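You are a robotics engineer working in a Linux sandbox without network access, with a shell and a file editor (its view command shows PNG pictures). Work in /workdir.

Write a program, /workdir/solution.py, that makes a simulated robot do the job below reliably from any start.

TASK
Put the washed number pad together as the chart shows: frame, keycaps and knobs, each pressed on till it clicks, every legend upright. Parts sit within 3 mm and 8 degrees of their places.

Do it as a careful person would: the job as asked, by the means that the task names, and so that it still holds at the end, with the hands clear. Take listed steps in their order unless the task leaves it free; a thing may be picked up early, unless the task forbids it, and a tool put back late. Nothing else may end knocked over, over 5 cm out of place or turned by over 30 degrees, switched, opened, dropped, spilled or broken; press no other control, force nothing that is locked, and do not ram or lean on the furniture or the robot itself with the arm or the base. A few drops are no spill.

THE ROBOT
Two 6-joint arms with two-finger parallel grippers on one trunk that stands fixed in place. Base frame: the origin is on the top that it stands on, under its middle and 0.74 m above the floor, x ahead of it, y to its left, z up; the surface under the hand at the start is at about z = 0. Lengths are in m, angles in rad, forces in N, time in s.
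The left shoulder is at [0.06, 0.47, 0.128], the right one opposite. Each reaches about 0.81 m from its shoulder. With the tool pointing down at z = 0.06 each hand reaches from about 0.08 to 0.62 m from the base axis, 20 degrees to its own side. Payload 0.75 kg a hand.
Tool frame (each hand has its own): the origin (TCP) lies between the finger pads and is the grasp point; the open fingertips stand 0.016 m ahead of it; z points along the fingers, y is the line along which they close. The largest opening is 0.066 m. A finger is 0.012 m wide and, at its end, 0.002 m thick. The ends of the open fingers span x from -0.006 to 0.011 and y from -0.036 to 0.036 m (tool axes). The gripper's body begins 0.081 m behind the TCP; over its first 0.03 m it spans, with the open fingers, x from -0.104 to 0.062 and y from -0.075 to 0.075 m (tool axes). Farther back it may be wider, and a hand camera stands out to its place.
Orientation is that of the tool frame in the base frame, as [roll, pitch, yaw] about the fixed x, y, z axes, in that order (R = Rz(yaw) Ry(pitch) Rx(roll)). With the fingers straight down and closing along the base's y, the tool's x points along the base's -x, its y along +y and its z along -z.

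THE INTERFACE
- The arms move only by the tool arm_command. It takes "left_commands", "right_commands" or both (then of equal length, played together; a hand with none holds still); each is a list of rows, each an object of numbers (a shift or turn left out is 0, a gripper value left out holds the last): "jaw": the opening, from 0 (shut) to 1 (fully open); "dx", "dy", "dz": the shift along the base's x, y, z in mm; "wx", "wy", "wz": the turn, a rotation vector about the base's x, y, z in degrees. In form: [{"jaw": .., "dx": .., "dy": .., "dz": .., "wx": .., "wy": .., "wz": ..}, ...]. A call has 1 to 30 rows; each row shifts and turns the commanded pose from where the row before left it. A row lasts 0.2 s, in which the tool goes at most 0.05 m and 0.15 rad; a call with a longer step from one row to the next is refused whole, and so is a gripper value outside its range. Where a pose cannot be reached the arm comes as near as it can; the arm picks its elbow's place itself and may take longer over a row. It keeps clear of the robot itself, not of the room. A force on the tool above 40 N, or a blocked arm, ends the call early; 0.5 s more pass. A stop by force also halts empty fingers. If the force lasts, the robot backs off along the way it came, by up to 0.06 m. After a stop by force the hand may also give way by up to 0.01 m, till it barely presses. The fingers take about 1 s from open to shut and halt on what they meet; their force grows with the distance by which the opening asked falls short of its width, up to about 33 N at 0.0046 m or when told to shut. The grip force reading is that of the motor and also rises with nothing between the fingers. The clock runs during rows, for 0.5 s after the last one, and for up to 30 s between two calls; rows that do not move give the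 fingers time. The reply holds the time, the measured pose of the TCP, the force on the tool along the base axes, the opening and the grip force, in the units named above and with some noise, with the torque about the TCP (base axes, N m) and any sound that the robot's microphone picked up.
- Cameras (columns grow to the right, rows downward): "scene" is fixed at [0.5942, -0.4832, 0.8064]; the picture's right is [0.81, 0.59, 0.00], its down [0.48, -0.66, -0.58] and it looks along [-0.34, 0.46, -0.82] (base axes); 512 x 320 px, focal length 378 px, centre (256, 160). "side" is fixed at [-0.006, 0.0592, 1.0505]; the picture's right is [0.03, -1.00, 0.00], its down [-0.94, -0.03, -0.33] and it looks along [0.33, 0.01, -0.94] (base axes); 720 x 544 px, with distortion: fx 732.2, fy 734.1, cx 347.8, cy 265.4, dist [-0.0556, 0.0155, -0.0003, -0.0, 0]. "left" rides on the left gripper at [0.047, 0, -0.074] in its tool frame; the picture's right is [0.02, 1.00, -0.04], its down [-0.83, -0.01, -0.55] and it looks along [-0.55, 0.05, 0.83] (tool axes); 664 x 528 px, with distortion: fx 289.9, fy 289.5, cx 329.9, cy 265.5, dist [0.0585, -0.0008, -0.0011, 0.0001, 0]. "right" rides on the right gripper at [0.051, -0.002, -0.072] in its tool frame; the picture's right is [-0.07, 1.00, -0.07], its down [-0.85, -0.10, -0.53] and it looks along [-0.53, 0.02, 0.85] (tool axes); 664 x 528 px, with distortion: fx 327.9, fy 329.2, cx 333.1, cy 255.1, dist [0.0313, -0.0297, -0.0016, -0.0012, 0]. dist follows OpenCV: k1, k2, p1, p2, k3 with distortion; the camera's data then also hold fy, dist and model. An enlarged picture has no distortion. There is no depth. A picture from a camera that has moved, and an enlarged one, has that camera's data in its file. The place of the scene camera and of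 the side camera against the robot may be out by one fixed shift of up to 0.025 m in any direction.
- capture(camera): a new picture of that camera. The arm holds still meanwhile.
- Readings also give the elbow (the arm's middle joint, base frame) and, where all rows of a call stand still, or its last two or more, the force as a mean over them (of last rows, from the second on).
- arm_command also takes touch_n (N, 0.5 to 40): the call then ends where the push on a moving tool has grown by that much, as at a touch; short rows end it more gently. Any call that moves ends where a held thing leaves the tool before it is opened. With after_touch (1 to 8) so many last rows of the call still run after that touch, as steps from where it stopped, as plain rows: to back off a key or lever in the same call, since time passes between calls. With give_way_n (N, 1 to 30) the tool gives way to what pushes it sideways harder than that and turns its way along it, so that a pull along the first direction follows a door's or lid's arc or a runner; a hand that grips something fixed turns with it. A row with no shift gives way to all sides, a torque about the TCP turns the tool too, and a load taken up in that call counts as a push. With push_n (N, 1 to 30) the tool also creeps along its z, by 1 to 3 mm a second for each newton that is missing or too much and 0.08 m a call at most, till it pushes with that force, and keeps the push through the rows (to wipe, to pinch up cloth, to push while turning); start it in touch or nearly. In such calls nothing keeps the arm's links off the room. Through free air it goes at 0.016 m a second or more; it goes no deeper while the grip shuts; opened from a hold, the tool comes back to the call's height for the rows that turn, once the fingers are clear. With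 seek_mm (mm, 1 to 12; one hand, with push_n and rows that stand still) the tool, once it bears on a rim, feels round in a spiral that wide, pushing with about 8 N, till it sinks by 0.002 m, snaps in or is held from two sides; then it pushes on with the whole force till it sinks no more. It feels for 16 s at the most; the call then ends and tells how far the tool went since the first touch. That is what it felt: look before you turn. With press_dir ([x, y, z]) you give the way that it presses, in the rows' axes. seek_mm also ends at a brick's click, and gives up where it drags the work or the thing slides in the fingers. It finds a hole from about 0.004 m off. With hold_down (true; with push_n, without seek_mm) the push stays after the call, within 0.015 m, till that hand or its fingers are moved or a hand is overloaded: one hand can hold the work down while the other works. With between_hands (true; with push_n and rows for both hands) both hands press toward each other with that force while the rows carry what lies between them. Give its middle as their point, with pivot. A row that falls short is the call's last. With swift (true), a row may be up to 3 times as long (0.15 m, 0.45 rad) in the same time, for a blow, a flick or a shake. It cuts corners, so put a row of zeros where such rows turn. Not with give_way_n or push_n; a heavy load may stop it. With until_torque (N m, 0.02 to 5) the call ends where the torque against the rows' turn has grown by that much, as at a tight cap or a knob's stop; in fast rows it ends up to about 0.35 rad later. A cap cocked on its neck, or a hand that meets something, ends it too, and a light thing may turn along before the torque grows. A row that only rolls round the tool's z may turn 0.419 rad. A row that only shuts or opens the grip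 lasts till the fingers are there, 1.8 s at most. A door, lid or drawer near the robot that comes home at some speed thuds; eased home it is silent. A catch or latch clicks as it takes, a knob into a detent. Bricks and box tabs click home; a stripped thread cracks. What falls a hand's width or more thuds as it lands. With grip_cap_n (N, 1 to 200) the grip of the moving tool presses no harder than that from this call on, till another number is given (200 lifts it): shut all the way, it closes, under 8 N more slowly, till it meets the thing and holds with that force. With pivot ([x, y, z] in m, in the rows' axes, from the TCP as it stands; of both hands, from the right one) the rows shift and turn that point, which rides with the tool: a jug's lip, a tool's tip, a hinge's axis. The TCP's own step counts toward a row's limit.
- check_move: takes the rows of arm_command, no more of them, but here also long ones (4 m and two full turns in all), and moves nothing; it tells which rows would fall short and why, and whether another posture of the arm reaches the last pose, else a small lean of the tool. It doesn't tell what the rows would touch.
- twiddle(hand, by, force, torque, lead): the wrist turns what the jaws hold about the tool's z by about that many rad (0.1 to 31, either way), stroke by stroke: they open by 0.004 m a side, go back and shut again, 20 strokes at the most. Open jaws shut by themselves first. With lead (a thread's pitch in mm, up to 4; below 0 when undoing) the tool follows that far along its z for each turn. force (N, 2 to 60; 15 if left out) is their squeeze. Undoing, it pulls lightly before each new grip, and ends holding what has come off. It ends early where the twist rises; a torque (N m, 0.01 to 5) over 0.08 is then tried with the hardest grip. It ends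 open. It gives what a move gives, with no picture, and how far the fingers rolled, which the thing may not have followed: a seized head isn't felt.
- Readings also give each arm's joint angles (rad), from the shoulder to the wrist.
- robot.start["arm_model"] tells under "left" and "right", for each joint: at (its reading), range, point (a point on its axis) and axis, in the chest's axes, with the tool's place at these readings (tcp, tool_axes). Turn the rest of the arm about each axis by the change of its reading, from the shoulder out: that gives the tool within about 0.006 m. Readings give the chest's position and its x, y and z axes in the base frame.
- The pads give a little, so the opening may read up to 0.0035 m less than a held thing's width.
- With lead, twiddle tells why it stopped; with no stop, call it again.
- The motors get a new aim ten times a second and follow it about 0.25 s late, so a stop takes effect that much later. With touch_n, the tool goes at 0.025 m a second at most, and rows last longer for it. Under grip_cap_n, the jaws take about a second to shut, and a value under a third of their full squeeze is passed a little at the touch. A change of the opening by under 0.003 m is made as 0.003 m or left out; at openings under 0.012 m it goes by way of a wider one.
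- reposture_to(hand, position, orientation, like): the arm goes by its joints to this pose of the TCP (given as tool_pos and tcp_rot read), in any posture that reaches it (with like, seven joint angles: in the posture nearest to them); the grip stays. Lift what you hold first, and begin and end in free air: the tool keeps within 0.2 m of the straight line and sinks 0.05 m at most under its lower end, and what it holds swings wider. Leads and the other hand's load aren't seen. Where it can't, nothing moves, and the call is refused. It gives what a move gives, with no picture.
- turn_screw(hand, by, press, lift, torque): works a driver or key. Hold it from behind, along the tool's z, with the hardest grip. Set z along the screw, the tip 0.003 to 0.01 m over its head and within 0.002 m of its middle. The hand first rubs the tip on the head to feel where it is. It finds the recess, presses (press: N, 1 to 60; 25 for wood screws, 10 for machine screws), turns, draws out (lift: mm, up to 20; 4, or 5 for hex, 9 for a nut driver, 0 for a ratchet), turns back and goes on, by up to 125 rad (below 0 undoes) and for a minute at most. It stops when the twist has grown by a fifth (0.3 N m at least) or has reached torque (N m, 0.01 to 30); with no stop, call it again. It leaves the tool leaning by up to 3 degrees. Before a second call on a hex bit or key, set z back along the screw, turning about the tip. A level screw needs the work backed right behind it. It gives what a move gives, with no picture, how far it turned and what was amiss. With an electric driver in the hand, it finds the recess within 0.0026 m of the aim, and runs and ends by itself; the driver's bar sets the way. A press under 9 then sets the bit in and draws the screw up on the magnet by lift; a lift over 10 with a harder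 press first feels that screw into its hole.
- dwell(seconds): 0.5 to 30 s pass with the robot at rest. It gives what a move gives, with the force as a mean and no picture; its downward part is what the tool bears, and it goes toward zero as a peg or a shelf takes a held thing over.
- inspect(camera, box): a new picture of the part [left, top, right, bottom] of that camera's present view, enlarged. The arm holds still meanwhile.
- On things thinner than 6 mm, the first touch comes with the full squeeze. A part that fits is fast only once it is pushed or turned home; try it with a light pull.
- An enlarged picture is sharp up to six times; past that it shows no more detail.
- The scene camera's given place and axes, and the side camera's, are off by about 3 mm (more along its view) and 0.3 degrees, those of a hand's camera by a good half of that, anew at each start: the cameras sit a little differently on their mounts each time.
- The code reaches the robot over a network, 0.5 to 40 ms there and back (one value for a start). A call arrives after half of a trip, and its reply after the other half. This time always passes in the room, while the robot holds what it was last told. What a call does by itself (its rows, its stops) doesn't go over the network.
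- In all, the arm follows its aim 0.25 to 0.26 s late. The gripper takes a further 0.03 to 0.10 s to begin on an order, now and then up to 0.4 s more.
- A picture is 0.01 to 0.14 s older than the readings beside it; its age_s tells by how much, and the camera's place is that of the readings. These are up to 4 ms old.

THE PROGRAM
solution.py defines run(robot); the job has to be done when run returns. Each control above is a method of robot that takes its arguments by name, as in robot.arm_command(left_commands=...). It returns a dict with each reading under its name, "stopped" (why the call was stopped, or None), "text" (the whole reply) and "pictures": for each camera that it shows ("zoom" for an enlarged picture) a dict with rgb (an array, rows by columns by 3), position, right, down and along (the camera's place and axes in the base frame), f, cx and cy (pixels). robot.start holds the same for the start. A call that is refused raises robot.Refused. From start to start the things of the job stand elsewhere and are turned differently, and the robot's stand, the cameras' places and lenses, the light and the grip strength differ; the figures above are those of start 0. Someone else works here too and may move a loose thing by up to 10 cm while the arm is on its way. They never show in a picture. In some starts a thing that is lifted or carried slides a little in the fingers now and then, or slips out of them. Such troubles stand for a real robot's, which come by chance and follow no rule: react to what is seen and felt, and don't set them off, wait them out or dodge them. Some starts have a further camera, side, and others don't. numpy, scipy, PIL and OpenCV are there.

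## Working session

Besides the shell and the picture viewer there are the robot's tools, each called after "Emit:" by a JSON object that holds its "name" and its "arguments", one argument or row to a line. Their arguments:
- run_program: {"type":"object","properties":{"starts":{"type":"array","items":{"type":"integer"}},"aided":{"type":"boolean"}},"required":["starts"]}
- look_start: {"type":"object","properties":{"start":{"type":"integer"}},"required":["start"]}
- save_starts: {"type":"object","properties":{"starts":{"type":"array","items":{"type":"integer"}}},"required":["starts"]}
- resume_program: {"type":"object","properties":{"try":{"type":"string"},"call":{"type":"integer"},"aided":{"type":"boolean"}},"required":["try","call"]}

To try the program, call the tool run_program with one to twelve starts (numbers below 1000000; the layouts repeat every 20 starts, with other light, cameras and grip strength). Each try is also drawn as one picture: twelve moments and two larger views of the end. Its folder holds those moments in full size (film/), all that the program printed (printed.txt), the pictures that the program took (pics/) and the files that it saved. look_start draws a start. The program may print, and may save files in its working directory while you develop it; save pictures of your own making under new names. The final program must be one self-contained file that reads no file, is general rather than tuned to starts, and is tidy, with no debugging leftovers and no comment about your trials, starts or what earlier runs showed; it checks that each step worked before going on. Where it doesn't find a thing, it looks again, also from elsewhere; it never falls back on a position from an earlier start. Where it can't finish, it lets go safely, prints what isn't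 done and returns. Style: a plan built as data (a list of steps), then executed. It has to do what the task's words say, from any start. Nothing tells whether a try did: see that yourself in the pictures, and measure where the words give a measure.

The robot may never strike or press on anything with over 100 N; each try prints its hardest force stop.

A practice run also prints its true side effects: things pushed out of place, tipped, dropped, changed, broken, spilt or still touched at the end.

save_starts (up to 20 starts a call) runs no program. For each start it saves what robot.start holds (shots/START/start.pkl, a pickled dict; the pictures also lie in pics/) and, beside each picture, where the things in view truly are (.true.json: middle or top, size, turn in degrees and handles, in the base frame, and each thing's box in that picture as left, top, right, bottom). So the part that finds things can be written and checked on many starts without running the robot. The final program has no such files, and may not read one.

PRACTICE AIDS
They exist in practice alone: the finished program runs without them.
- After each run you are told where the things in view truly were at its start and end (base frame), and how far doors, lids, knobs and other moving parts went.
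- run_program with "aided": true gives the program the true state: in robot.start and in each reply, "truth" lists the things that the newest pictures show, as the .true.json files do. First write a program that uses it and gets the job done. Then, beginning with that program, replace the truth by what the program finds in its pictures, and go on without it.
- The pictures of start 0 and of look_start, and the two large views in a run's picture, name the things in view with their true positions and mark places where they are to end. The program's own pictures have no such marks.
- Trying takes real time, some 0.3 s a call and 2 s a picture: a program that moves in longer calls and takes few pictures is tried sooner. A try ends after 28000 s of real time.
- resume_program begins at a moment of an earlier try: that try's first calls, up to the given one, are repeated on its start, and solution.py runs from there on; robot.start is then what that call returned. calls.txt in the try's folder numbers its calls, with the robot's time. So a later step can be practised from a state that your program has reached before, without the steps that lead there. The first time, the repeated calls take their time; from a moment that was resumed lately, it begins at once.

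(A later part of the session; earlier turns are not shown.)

View /workdir/runs/016_start1/film.png

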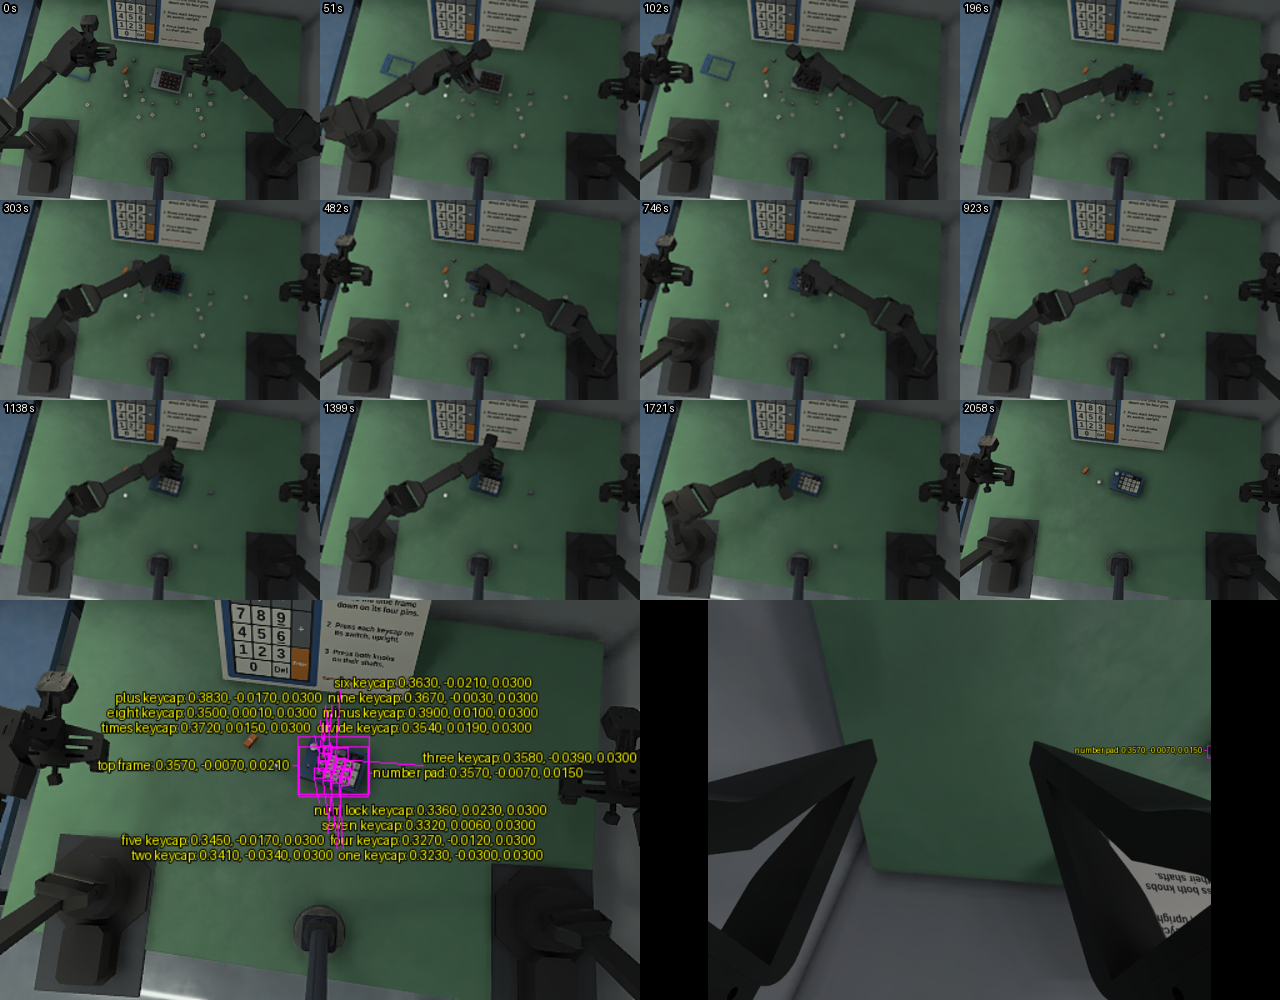

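```bash
cd /workdir && ls -la . src dev && wc -l src/* && cat mk.sh && cat dev/x6.py && cat dev/dbg.py
```

```text
.:
total 128
drwxr-xr-x 10 agent agent  4096 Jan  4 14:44 .
drwxr-xr-x 22 root  root   4096 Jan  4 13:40 ..
drwxr-xr-x  2 agent agent  4096 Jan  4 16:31 __pycache__
drwxr-xr-x  4 agent agent  4096 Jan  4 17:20 dev
-rw-r--r--  1 agent agent   133 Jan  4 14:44 mk.sh
-rw-r--r--  1 agent agent   789 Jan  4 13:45 mont.py
drwxr-xr-x  2 agent agent  4096 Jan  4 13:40 pics
drwxr-xr-x 59 agent agent  4096 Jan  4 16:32 runs
drwxr-xr-x 22 agent agent  4096 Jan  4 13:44 shots
-rw-r--r--  1 agent agent 79964 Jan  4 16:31 solution.py
drwxr-xr-x  2 agent agent  4096 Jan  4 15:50 src
drwxr-xr-x  3 agent agent  4096 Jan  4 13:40 start0
drwxr-xr-x  2 agent agent  4096 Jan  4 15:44 v

dev:
total 27880
drwxr-xr-x  4 agent agent     4096 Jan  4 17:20 .
drwxr-xr-x 10 agent agent     4096 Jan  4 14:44 ..
-rw-r--r--  1 agent agent      952 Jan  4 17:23 a.txt
-rw-r--r--  1 agent agent     1647 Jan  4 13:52 a1.py
-rw-r--r--  1 agent agent     1550 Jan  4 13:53 a2.py
-rw-r--r--  1 agent agent     1598 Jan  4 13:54 a3.py
-rw-r--r--  1 agent agent     1040 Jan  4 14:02 a4.py
-rw-r--r--  1 agent agent     3309 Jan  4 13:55 an.py
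-rw-r--r--  1 agent agent      975 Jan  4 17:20 b.txt
-rw-r--r--  1 agent agent      337 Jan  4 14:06 b1.py
-rw-r--r--  1 agent agent     1420 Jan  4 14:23 b10.py
-rw-r--r--  1 agent agent      864 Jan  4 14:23 b11.py
-rw-r--r--  1 agent agent      886 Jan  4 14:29 b12.py
-rw-r--r--  1 agent agent     1469 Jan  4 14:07 b2.py
-rw-r--r--  1 agent agent     2078 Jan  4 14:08 b3.py
-rw-r--r--  1 agent agent     1066 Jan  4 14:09 b4.py
-rw-r--r--  1 agent agent     1361 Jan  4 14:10 b5.py
-rw-r--r--  1 agent agent     1131 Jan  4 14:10 b6.py
-rw-r--r--  1 agent agent     1560 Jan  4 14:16 b7.py
-rw-r--r--  1 agent agent      780 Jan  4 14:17 b8.py
-rw-r--r--  1 agent agent      908 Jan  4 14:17 b9.py
-rw-r--r--  1 agent agent     5728 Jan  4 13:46 base0.py
-rw-r--r--  1 agent agent      933 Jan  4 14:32 c1.py
-rw-r--r--  1 agent agent      967 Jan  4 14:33 c2.py
-rw-r--r--  1 agent agent      397 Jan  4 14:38 c3.py
-rw-r--r--  1 agent agent     1496 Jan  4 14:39 c4.py
-rw-r--r--  1 agent agent     2132 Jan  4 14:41 c5.py
-rw-r--r--  1 agent agent      840 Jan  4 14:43 c6.py
-rw-r--r--  1 agent agent      901 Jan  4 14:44 c7.py
-rw-r--r--  1 agent agent  2040877 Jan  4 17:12 caps.pkl
-rw-r--r--  1 agent agent  1133076 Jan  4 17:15 caps2.pkl
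-rw-r--r--  1 agent agent     1614 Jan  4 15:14 d1.py
-rw-r--r--  1 agent agent     1401 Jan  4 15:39 d2.py
-rw-r--r--  1 agent agent     1155 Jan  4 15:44 d3.py
-rw-r--r--  1 agent agent     1284 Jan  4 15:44 d4.py
-rw-r--r--  1 agent agent      901 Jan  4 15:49 d5.py
-rw-r--r--  1 agent agent      859 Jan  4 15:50 d6.py
-rw-r--r--  1 agent agent     4855 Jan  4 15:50 dbg.py
-rw-r--r--  1 agent agent     1802 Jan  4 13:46 e1.py
-rw-r--r--  1 agent agent     1060 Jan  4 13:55 e2.py
-rw-r--r--  1 agent agent     1221 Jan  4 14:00 e3.py
-rw-r--r--  1 agent agent     1894 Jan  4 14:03 e4.py
-rw-r--r--  1 agent agent      335 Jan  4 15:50 ed.py
-rw-r--r--  1 agent agent 25068555 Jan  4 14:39 flats.pkl
-rw-r--r--  1 agent agent     1490 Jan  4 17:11 h1.py
-rw-r--r--  1 agent agent      693 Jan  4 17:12 h2.py
-rw-r--r--  1 agent agent      895 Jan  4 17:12 h3.py
-rw-r--r--  1 agent agent     3645 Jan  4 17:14 h4.py
-rw-r--r--  1 agent agent      624 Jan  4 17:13 h5.py
-rw-r--r--  1 agent agent      900 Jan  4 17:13 h6.py
-rw-r--r--  1 agent agent      975 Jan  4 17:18 h7.py
-rw-r--r--  1 agent agent      669 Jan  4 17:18 h8.py
-rw-r--r--  1 agent agent      808 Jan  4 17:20 h9.py
-rw-r--r--  1 agent agent      678 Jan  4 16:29 k1.py
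-rw-r--r--  1 agent agent     1848 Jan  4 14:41 legends.txt
-rwxr-xr-x  1 agent agent      240 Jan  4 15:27 n.sh
-rw-r--r--  1 agent agent      147 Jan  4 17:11 p.sh
-rw-r--r--  1 agent agent     1350 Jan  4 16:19 s1.py
-rw-r--r--  1 agent agent      801 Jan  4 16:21 s2.py
-rw-r--r--  1 agent agent     1323 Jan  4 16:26 s3.py
-rw-r--r--  1 agent agent      972 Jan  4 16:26 s4.py
-rw-r--r--  1 agent agent      820 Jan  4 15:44 show.py
-rw-r--r--  1 agent agent      285 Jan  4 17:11 shows.py
drwxr-xr-x  2 agent agent     4096 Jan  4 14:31 src_v1
drwxr-xr-x  2 agent agent     4096 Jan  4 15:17 src_v2
-rw-r--r--  1 agent agent     3099 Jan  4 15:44 t.py
-rw-r--r--  1 agent agent     3206 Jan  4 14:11 x1.py
-rw-r--r--  1 agent agent     1978 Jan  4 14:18 x2.py
-rw-r--r--  1 agent agent     1715 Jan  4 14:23 x3.py
-rw-r--r--  1 agent agent      626 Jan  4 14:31 x4.py
-rw-r--r--  1 agent agent     1211 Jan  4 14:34 x5.py
-rw-r--r--  1 agent agent      410 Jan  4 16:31 x6.py
-rw-r--r--  1 agent agent     2784 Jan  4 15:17 x7.py
-rw-r--r--  1 agent agent     1787 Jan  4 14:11 x_common.py

src:
total 100
drwxr-xr-x  2 agent agent  4096 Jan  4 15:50 .
drwxr-xr-x 10 agent agent  4096 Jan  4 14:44 ..
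-rw-r--r--  1 agent agent  1789 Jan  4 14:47 a_geom.py
-rw-r--r--  1 agent agent  1636 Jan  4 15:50 b_hand.py
-rw-r--r--  1 agent agent 11310 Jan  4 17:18 c_view.py
-rw-r--r--  1 agent agent 11882 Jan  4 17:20 d_aparts.py
-rw-r--r--  1 agent agent 13574 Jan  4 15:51 d_arm.py
-rw-r--r--  1 agent agent  4279 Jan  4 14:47 e_room.py
-rw-r--r--  1 agent agent  6374 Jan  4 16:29 f_survey.py
-rw-r--r--  1 agent agent  9780 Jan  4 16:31 g_bench.py
-rw-r--r--  1 agent agent 15025 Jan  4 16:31 h_job.py
   87 src/a_geom.py
   41 src/b_hand.py
  228 src/c_view.py
  224 src/d_aparts.py
  259 src/d_arm.py
   81 src/e_room.py
  115 src/f_survey.py
  206 src/g_bench.py
  315 src/h_job.py
 1556 total
#!/bin/bash
# mk.sh extra files...
cd /workdir; cat src/[a-y]*_*.py "$@" dev/dbg.py > solution.py; python3 -m py_compile solution.py
def run(robot):
    J=Job(robot); J.survey()
    J.TRIES=4
    for n in J.parts:
        J.mount(n)
        if not J.parts[n].fast and (n=='frame' or J.parts[n].pose is None): break
    _print('not fast',[p.name for p in J.parts.values() if not p.fast])
    for a in J.arms: J.park(a)
_search=Job.search
def search(s,p):
    try: _search(s,p)
    except Trouble:
        p.failures=99; raise
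Job.search=search
# ---- development layer
import pickle, time, traceback
class Spy:
    def __init__(s,robot):
        s._r=robot; s.start=robot.start; s.Refused=robot.Refused; s.log=[]; s.n=0; s.truth=robot.start.get('truth'); s.tag=None; s.f=open('notes.txt','w')
    def __getattr__(s,name):
        def call(**k):
            r=getattr(s._r,name)(**k); s.n+=1
            if r.get('truth'): s.truth=r['truth']
            extra=[l for l in r['text'].split('\n') if not l.startswith(('t:','left_','right_','chest','taken','stops so far')) and 'joints allow' not in l and 'times;' not in l]
            if (extra or r['stopped']) and not (name=='check_move' and 'short' not in r['text']): note('  ',name,r['stopped'],extra)
            s.log.append(dict(n=s.n,name=name,tag=s.tag,args=k,read={a:b for a,b in r.items() if a not in('pictures','truth')},pic={c:{a:b for a,b in p.items() if a!='rgb'} for c,p in r.get('pictures',{}).items()}))
            return r
        return call
    def thing(s,name): return [t for t in s.truth if t['name'].startswith(name)][0]
def fmt(a):
    if isinstance(a,np.ndarray): return '['+' '.join('%.1f'%v for v in a.ravel())+']'
    return '%.2f'%a if isinstance(a,(float,np.floating)) else str(a)
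def note(*a): SPY.f.write('[%d] '%SPY.n+' '.join(map(fmt,a))+'\n'); SPY.f.flush()
def six(T): return np.r_[T[:3,3]/MM,rotvec(T[:3,:3])/DEG]
_look=Arm.picture
def look(self,*a,**k):
    v=_look(self,*a,**k); v.entry=SPY.log[-1]; v.entry.update(pose=v.pose.copy(),tool=self.tool(),q=self.joints()-self.offsets,lens=self.lens.copy(),arm=self.name,gap=self.gap(),fits=[]); return v
Arm.picture=look
_fit=fit
def fit(views,shape,T,*a,**k):
    T,share=_fit(views,shape,T,*a,**k)
    for v in views: v.entry['fits'].append((dict(vars(shape)),T,share)); v.entry['clear']=zlib.compress(v.clear.tobytes()); v.entry['pose']=v.pose.copy()
    return T,share
_settle=Arm.settle
def settle(self,T,*a,**k):
    n=SPY.n; p=k.get('point',TIP); b=self.miss(T,p); _settle(self,T,*a,**k); note('    settle',b/MM,'->',self.miss(T,p)/MM,rotvec(T[:3,:3]@self.tool()[:3,:3].T)/DEG,SPY.n-n)
Arm.settle=settle
_run=run
def run(robot):
    global SPY
    SPY=Spy(robot); t0=time.time()
    try: _run(SPY)
    except Exception: note(traceback.format_exc()); print(traceback.format_exc()[-600:])
    note('real',time.time()-t0,'cpu',time.process_time())
    dump()
_ls=least_squares
def least_squares(*a,**k):
    r=_ls(*a,**k); note('cal',r.x[:12]/DEG,r.x[12:15]/MM,r.x[15]/DEG,r.x[16]*100,'n',(len(r.fun)-12)//6,'rms',r.fun[12:].reshape(-1,6).std(0)); return r
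LAST=[0]
_locate=locate
def locate(view,shape,T,*a,**k):
    P,s=_locate(view,shape,T,*a,**k)
    LAST[0]=s
    if SPY.tag is None and s<.8: note('   loc',len(shape.ends),s,six(inv(T)@P))
    return P,s
_print=print
def print(*a): note('!!',*a)
def wrapm(cls,name,pre=None,post=None):
    f=getattr(cls,name)
    def g(self,*a,**k):
        if pre: pre(self,*a)
        r=f(self,*a,**k)
        if post: post(self,r,*a)
        return r
    setattr(cls,name,g)
def _job(s,*a):
    global JOB; JOB=s; s.cur=None
wrapm(Job,'survey',_job)
def dump(): pickle.dump(dict(log=SPY.log,start={k:v for k,v in SPY.start.items() if k!='pictures'}),open('log.pkl','wb'))
def _mount(s,n): SPY.tag=n; s.cur=s.parts[n]; note('=====',n,'t',time.process_time())
wrapm(Job,'mount',_mount)
def _stock0(s,V):
    s._tag=SPY.tag; SPY.tag='quiet'
    for v in V: v.entry.update(pose=v.pose.copy(),tag='tile' if s._tag is None else 'tile%d'%SPY.n,tint=v.arm.table_tint,unit=s.unit,table=s.room.table,room=dict(vars(s.room)))
def _stock1(s,r,V):
    SPY.tag=s._tag; note('stock missing',[p.name for p in s.loose() if p.pose is None],'s',s.unit/MM)
    for v in V: v.entry['fits']=[]
wrapm(Job,'take_stock',_stock0,_stock1)
wrapm(Job,'choose',None,lambda s,r,p:note('choose',r[0].arm.name,'at',p.pose[:3,3]/MM,'pt',act(r[0].tool,TIP)/MM,'lean %d'%(r[0].lean/DEG),'cost',r[0].take_cost,r[0].seat_cost,None if r[1] is None else r[1][:2,3]/MM))
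def rel(arm): return six(inv(JOB.cur.seat(JOB.room.pad,0)@pose(rz(JOB.held.seat_turn)))@arm.tool()@inv(JOB.held.tool))
def force(arm): return rz(-arm.joints()[0])@arm.read('wrist_force')
wrapm(Arm,'bear',None,lambda s,r,T,f,*a:note('    bear',f,rz(-s.joints()[0])@-s.miss(T)/MM,'F',force(s)))
wrapm(Arm,'press',None,lambda s,r,T,f,*a:note('    pressed',rz(-s.joints()[0])@-s.miss(T)/MM,'F',force(s),'drift',s.drift/DEG))
wrapm(Arm,'open_to',None,lambda s,r,g:note('    gap',g/MM,s.gap()/MM))
wrapm(Job,'on_seat',None,lambda s,r,p,T:note('  on_seat',r,six(inv(p.seat(s.room.pad,0))@T)*np.r_[[MM/s.unit]*3,1,1,1]))
def _see0(s,arm,p,*a): s._was=p.pose
wrapm(Job,'see',_see0,lambda s,r,arm,p,*a:note('   see',r,six(inv(s._was)@p.pose),'share',LAST[0]))
def _pad0(s,*a): s._was=s.room.pad
wrapm(Job,'see_pad',_pad0,lambda s,r,*a:note('   pad',r,six(inv(s._was)@s.room.pad),'share',LAST[0]))
```

```bash
cd /workdir && cat src/a_geom.py src/b_hand.py src/c_view.py
```

```text
import base64
import zlib

import cv2
import numpy as np
from scipy.optimize import least_squares
from scipy.spatial.transform import Rotation

MM = 0.001
DEG = np.pi / 180
UP = np.array([0.0, 0.0, 1.0])


# ---------------------------------------------------------------- poses

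def rot(vector):
    return cv2.Rodrigues(np.asarray(vector, float))[0]


def rotvec(R):
    return Rotation.from_matrix(R).as_rotvec()


def rz(angle):
    return rot([0, 0, angle])


def pose(R=np.eye(3), p=(0, 0, 0)):
    T = np.eye(4)
    T[:3, :3], T[:3, 3] = R, p
    return T


def shift(x=0.0, y=0.0, z=0.0):
    return pose(p=(x, y, z))


def inv(T):
    return pose(T[:3, :3].T, -T[:3, :3].T @ T[:3, 3])


def act(T, points):
    return np.asarray(points, float) @ T[:3, :3].T + T[:3, 3]


def norm(v):
    return np.linalg.norm(v, axis=-1)


def unit(v):
    return v / np.maximum(norm(v), 1e-12)[..., None]


def wrap(angle, period=2 * np.pi):
    return (angle + period / 2) % period - period / 2


def yaw_of(T):
    return np.arctan2(T[1, 0] - T[0, 1], T[0, 0] + T[1, 1])


def tilt_of(T):
    return np.arccos(np.clip(abs(T[2, 2]), 0, 1))


def turned(T, angle):
    return pose(rz(angle) @ T[:3, :3], T[:3, 3])


def level(T):
    return pose(rz(yaw_of(T)), T[:3, 3])


def ring(radius, z=0.0, centre=(0, 0), n=16):
    a = np.arange(n) * 2 * np.pi / n
    return np.c_[centre[0] + radius * np.cos(a), centre[1] + radius * np.sin(a), np.full(n, z)]


def oblong(x0, x1, y0, y1, z):
    return np.array([[x0, y0, z], [x1, y0, z], [x1, y1, z], [x0, y1, z]], float)


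def from_box(points, corners):
    """How far points lie outside the box round these corners, seen from above; below zero inside it."""
    return np.maximum(corners.min(0) - points, points - corners.max(0))[..., :2].max(-1)


# ---------------------------------------------------------------- the hand

WIDE = 66 * MM
TIP = np.array([2.5, 0, 16]) * MM
SQUEEZE = 2.3 * MM
HAND = np.vstack([np.linspace(a, b, 4) * [1, side, 1] * MM for side in (1, -1) for a, b in (
    ((-6, 18, 16), (-25, 60, -66)), ((11, 18, 16), (28, 60, -66)), ((-28, 77, -69), (30, 77, -69)),
    ((-28, 77, -81), (-104, 32, -81)), ((30, 77, -69), (66, 22, -62)), ((-104, 0, -81), (-104, 32, -125)),
    ((-28, 77, -110), (-45, 45, -200)), ((62, 45, -110), (45, 45, -200)))])


def fingertips(gap):
    """The edges of the fingertips that the hand's camera sees against the room, in the tool frame."""
    near, far, outer = np.array([[9.3, -0.15, 16], [-1.1, -0.15, 16], [9.3, 1.45, 16]]) * MM + [0, gap / 2, 0]
    back = np.array([[-2.7, 0.85, -12], [2.7, 4.5, -12]]) * MM
    shape = Shape()
    for side in ([1, 1, 1], [1, -1, 1]):
        shape.add(np.array([near, far, near, outer]) * side,
                  np.array([far, far + back[0], outer, outer + back[1]]) * side, -UP, -UP)
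    return shape


def finger_hulls(gap):
    points = np.array([[10, -0.7, 16], [-1.8, -0.7, 16], [10, 2, 16], [22, 21, -34], [27, 60, -45],
                       [-23, 3, -69], [0, 60, -69]]) * MM + [0, gap / 2, 0]
    return points, points * [1, -1, 1]


def hold(point, yaw, lean=0.0):
    """The tool pose with the fingertips at a point, pointing down, leaning about the line along which they close."""
    return pose(rz(yaw) @ rot([0, np.pi + lean, 0]), point) @ shift(*-TIP)


def above(T):
    return shift(z=14 * MM) @ T


def hover(T):
    return shift(z=18 * MM) @ T @ shift(z=-12 * MM)


# ---------------------------------------------------------------- fitting edge models to pictures

class Shape:
    """Edges, each with the normals of the two faces that meet in it, and blocks that may hide them."""

    def __init__(self):
        self.ends, self.faces, self.smooth = np.zeros((0, 2, 3)), np.zeros((0, 2, 3)), np.zeros(0, bool)
        self.blocks = np.zeros((0, 2, 4, 3))

    def add(self, a, b, face=UP, other=UP, smooth=False):
        a, b, face, other = np.broadcast_arrays(a, b, face, other)
        self.ends = np.r_[self.ends, np.stack([a, b], 1)]
        self.faces = np.r_[self.faces, np.stack([face, other], 1)]
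        self.smooth = np.r_[self.smooth, np.full(len(a), smooth)]
        return self

    def loop(self, points):
        return self.add(points, np.roll(points, -1, 0))

    def wall(self, low, high, smooth=False):
        """The wall between two loops: anticlockwise round a solid, clockwise round a hole."""
        out = unit(np.cross(np.roll(low, -1, 0) - low, high - low))
        self.add(high, np.roll(high, -1, 0), out, UP).add(low, np.roll(low, -1, 0), out, -UP)
        return self.add(low, high, out, np.roll(out, 1, 0), smooth)

    def block(self, low, high):
        self.blocks = np.r_[self.blocks, [[low, high]]]
        return self

    def join(self, other, offset):
        self.blocks = np.r_[self.blocks, other.blocks + offset]
        return self.add(*np.swapaxes(other.ends + offset, 0, 1), *np.swapaxes(other.faces, 0, 1), other.smooth)

    def hides(self, points, eye):
        low, high = self.blocks[:, 0], self.blocks[:, 1]
        sides = unit(np.cross(np.roll(low, -1, 1) - low, high - low))
        normals = np.concatenate([sides, np.broadcast_to([-UP, UP], (len(low), 2, 3))], 1)
        levels = (normals * np.concatenate([low, low[:, :1], high[:, :1]], 1)).sum(2) - 0.15 * MM
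        rates = normals @ (eye - points).T + 1e-12
        crossings = (levels[..., None] - normals @ points.T) / rates
        return (np.where(rates < 0, crossings, 0).max(1, initial=0) < np.where(rates > 0, crossings, 1).min(1)).any(0)

    def seen_from(self, eye):
        front = (self.faces * unit(eye - self.ends.mean(1))[:, None]).sum(2) > 0
        return self.ends[np.where(self.smooth, front[:, 0] != front[:, 1], front.any(1))]


class View:
    """An undistorted picture. `pose` is its camera's; `clear` marks the pixels that the hand doesn't hide."""

    def __init__(self, picture, camera):
        self.rgb = cv2.GaussianBlur(np.asarray(picture["rgb"], np.float32), (0, 0), 0.7)
        self.tone = np.sqrt(self.rgb + 4)
        self.f, self.c = picture["f"], np.array([picture["cx"], picture["cy"]])
        self.pose = camera
        self.clear = np.ones(self.rgb.shape[:2], np.uint8)

    def project(self, points):
        X = act(inv(self.pose), points)
        return X[..., :2] / np.maximum(X[..., 2:], 1e-3) * self.f + self.c

    def rays(self, pixels):
        xy = (np.asarray(pixels, float) - self.c) / self.f
        return np.concatenate([xy, np.ones_like(xy[..., :1])], -1) @ self.pose[:3, :3].T

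    def on_plane(self, pixels, z):
        rays = self.rays(pixels)
        return self.pose[:3, 3] + rays * (z - self.pose[2, 3]) / np.minimum(rays[..., 2:], -1e-3)

    def hide(self, points):
        hull = cv2.convexHull(np.clip(self.project(points), -2e4, 2e4).astype(np.int32))
        cv2.fillConvexPoly(self.clear, hull, 0)

    def shows(self, points):
        return sample(self.clear, self.project(points).reshape(1, -1, 2), cv2.BORDER_CONSTANT)[0] > 0

    def flat(self, T, half, size):
        """The square of that half width in the xy plane of T, as seen from straight above."""
        u = ((np.arange(size) + 0.5) / size * 2 - 1) * half
        x, y = np.meshgrid(u, -u)
        return sample(self.rgb, self.project(act(T, np.dstack([x, y, 0 * x]))))

    def pieces(self, shape, T, length):
        """The edges of a shape that show here, cut into pieces about that many pixels long."""
        eye = act(inv(T), self.pose[:3, 3])
        ends = shape.seen_from(eye)
        px = self.project(act(T, ends))
        count = np.clip(np.round(norm(px[:, 1] - px[:, 0]) / length), 1, 80).astype(int)
        edge = np.repeat(np.arange(len(ends)), count)
        index = np.concatenate([np.arange(n) for n in count])
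        u = (index[:, None] + [0.1, 0.9]) / count[edge, None]
        cut = ends[edge, :1] + u[..., None] * (ends[edge, 1:] - ends[edge, :1])
        return cut[self.shows(act(T, cut)).reshape(-1, 2).all(1) & ~shape.hides(cut.mean(1), eye)]

    def edges_near(self, px, reach):
        """Looks across each piece for an edge: its place, its normal and its strength."""
        along = px[:, 1] - px[:, 0]
        normal = unit(along)[:, ::-1] * [1, -1]
        steps = np.arange(-reach - 2, reach + 3)
        across = steps[None, :, None] * normal[:, None]
        profile = np.mean([sample(self.tone, (px[:, 0] + u * along)[:, None] + across)
                           for u in np.linspace(0, 1, 9)], 0)
        slope = norm(profile[:, 2:] - profile[:, :-2])
        left, mid, right = slope[:, :-2], slope[:, 1:-1], slope[:, 2:]
        merit = np.sqrt(mid) * (mid >= left) * (mid >= right) / (1 + (steps[2:-2] / reach) ** 2)
        best = np.arange(len(px)), merit.argmax(1)
        bend = np.minimum(left[best] - 2 * mid[best] + right[best], -1e-6)
        offset = best[1] - reach + np.clip(0.5 * (left[best] - right[best]) / bend, -1, 1)
        return px.mean(1) + offset[:, None] * normal, normal, mid[best] * (merit[best] > 0)

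    def agreement(self, shape, T):
        """How closely and plainly the shape's edges show, from 0 to 1."""
        px = self.project(act(T, self.pieces(shape, T, 18)))
        if not len(px):
            return 0.0
        at, _, strength = self.edges_near(px, 3)
        return np.average(np.exp(-norm(px.mean(1) - at) ** 2 / 2) * strength ** 2 / (strength ** 2 + 0.1),
                          weights=norm(px[:, 1] - px[:, 0]))


def sample(image, pixels, border=cv2.BORDER_REPLICATE):
    pixels = np.clip(pixels, -3e4, 3e4).astype(np.float32)
    return cv2.remap(image, pixels[..., 0], pixels[..., 1], cv2.INTER_LINEAR, borderMode=border)


def nudged(T, x):
    return T @ pose(rot(x[3:]), x[:3])


def doubts(tilt):
    return np.array([0.005, 0.005, 0.005, tilt, tilt, 0.1])


def fit(views, shape, T, spread, reaches=(8, 4, 2, 2), prior=None):
    """Moves a shape onto the edges in the views.

    `spread` says how far the pose may be off `prior` (x, y, z and three turns, in its own axes).
    Returns the pose and the share of the shape's edges that was found.
    """
    prior = T if prior is None else prior
    share = 0.0
    for reach in reaches:
        marks = []
        for view in views:
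            cut = view.pieces(shape, T, 18)
            if len(cut):
                edges = view.edges_near(view.project(act(T, cut)), reach)
                marks.append((view, cut.mean(1), *edges, norm(cut[:, 1] - cut[:, 0])))
        if not marks:
            return T, 0.0
        strength, length = (np.concatenate([mark[k] for mark in marks]) for k in (4, 5))
        pixel = norm(T[:3, 3] - views[0].pose[:3, 3]) / views[0].f
        trust = np.minimum(strength / 0.4, 1) ** 2 * np.minimum(length / (10 * pixel), 1)

        def misses(T):
            off = inv(prior) @ T
            edges = [((view.project(act(T, P)) - at) * normal).sum(1) for view, P, at, normal, *_ in marks]
            return np.concatenate(edges + [np.r_[off[:3, 3], rotvec(off[:3, :3])] / spread])

        for scale in (0.6, 0.35, 0.25, 0.25):
            miss = misses(T)
            J = np.array([misses(nudged(T, d)) - miss for d in np.eye(6) * 1e-6]).T / 1e-6
            weight = np.r_[trust / (1 + (miss[:-6] / (scale * reach)) ** 2), np.ones(6)]
            T = nudged(T, -np.linalg.solve(J.T * weight @ J, J.T * weight @ miss))
        found = (abs(misses(T)[:-6]) < 0.6 * reach) & (strength > 0.12)
        share = length[found].sum() / max(length.sum(), 1.2 * norm(np.ptp(shape.ends, axis=(0, 1))) / 2)
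    return T, share


def hunt(view, shape, poses, radius, grain=0.45 * MM):
    """Slides the outline of each pose over the picture. Returns (score, shift in pixels, pose), best first."""
    depth = act(inv(view.pose), act(poses[0], shape.ends.mean((0, 1))))[2]
    k = min(1.0, depth / view.f / grain)
    small = cv2.GaussianBlur(cv2.resize(view.tone, None, fx=k, fy=k, interpolation=cv2.INTER_AREA), (0, 0), 0.8)
    r = int(radius * view.f * k / depth) + 1
    gx, gy = (np.pad(cv2.Sobel(small, -1, *d, ksize=1), ((r + 2,) * 2, (r + 2,) * 2, (0, 0))) for d in ((1, 0), (0, 1)))
    found = []
    for T in poses:
        px = (view.project(act(T, view.pieces(shape, T, 22 / k))) + 0.5) * k - 0.5
        score, total = np.zeros((2 * r + 1, 2 * r + 1), np.float32), 1e-6
        for a, b in px:
            length = float(norm(b - a))
            spots = np.round(np.linspace(a, b, int(length / 4) + 2)).astype(int) + 2
            sx, sy = (sum(g[y:y + 2 * r + 1, x:x + 2 * r + 1] for x, y in spots) for g in (gx, gy))
            tx, ty = (float(t) / len(spots) for t in unit(b - a))
            power = cv2.transform((sx * ty - sy * tx) ** 2, np.ones((1, 3))) ** 0.5
            score += length * power / (power + 0.35)
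            total += length
        _, best, _, at = cv2.minMaxLoc(score)
        found.append((best / total, (np.array(at) - r) / k, T))
    return sorted(found, key=lambda item: -item[0])


def slid(view, T, pixels, height=0.0):
    """The pose moved level so that its point at that height shifts by so many pixels."""
    point = act(T, [0, 0, height])
    return shift(*(view.on_plane(view.project(point) + pixels, point[2]) - point)) @ T


def farther(view, T, factor, height):
    return shift(*(factor - 1) * (act(T, height * UP) - view.pose[:3, 3])) @ T


def at_height(view, T, z, height):
    """The pose moved to that z along the line of sight to its point at that height."""
    top = act(T, height * UP)
    return shift(*(view.on_plane(view.project(top), top[2] + z - T[2, 3]) - top)) @ T


def locate(view, shape, T, yaws, radius, depth_doubt=0.0, tilt_doubt=0.01):
    """Finds a shape within `radius` of T, turned by one of `yaws`. Returns its pose and the share of edges found."""
    middle, size = shape.ends.mean((0, 1))[2], norm(shape.ends).max()
    depths = 1 + 0.04 * np.arange(-round(depth_doubt / 0.04), round(depth_doubt / 0.04) + 1)
    grain = np.clip(radius / 30, 0.45 * MM, max(size / 70, 0.6 * MM))
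    rough = hunt(view, shape, [farther(view, turned(T, a), d, middle) for a in yaws for d in depths], radius, grain)
    results = []
    for _, pixels, T in rough[:3]:
        T = slid(view, T, pixels, middle)
        near = [farther(view, turned(T, a * DEG), d, middle) for a in (-2, 0, 2) for d in (0.96, 0.98, 1, 1.02, 1.04)]
        _, pixels, T = hunt(view, shape, near, 3 * grain, 0.6 * grain)[0]
        reach = int(np.clip((0.4 * MM + size / 80) * view.f / norm(T[:3, 3] - view.pose[:3, 3]), 2, 9))
        reaches = [max(2, reach // n) for n in (1, 2, 3)]
        results.append(fit([view], shape, slid(view, T, pixels, middle), doubts(tilt_doubt), reaches))
        if results[-1][1] > 0.8:
            break
    return max(results, key=lambda result: result[1])
```

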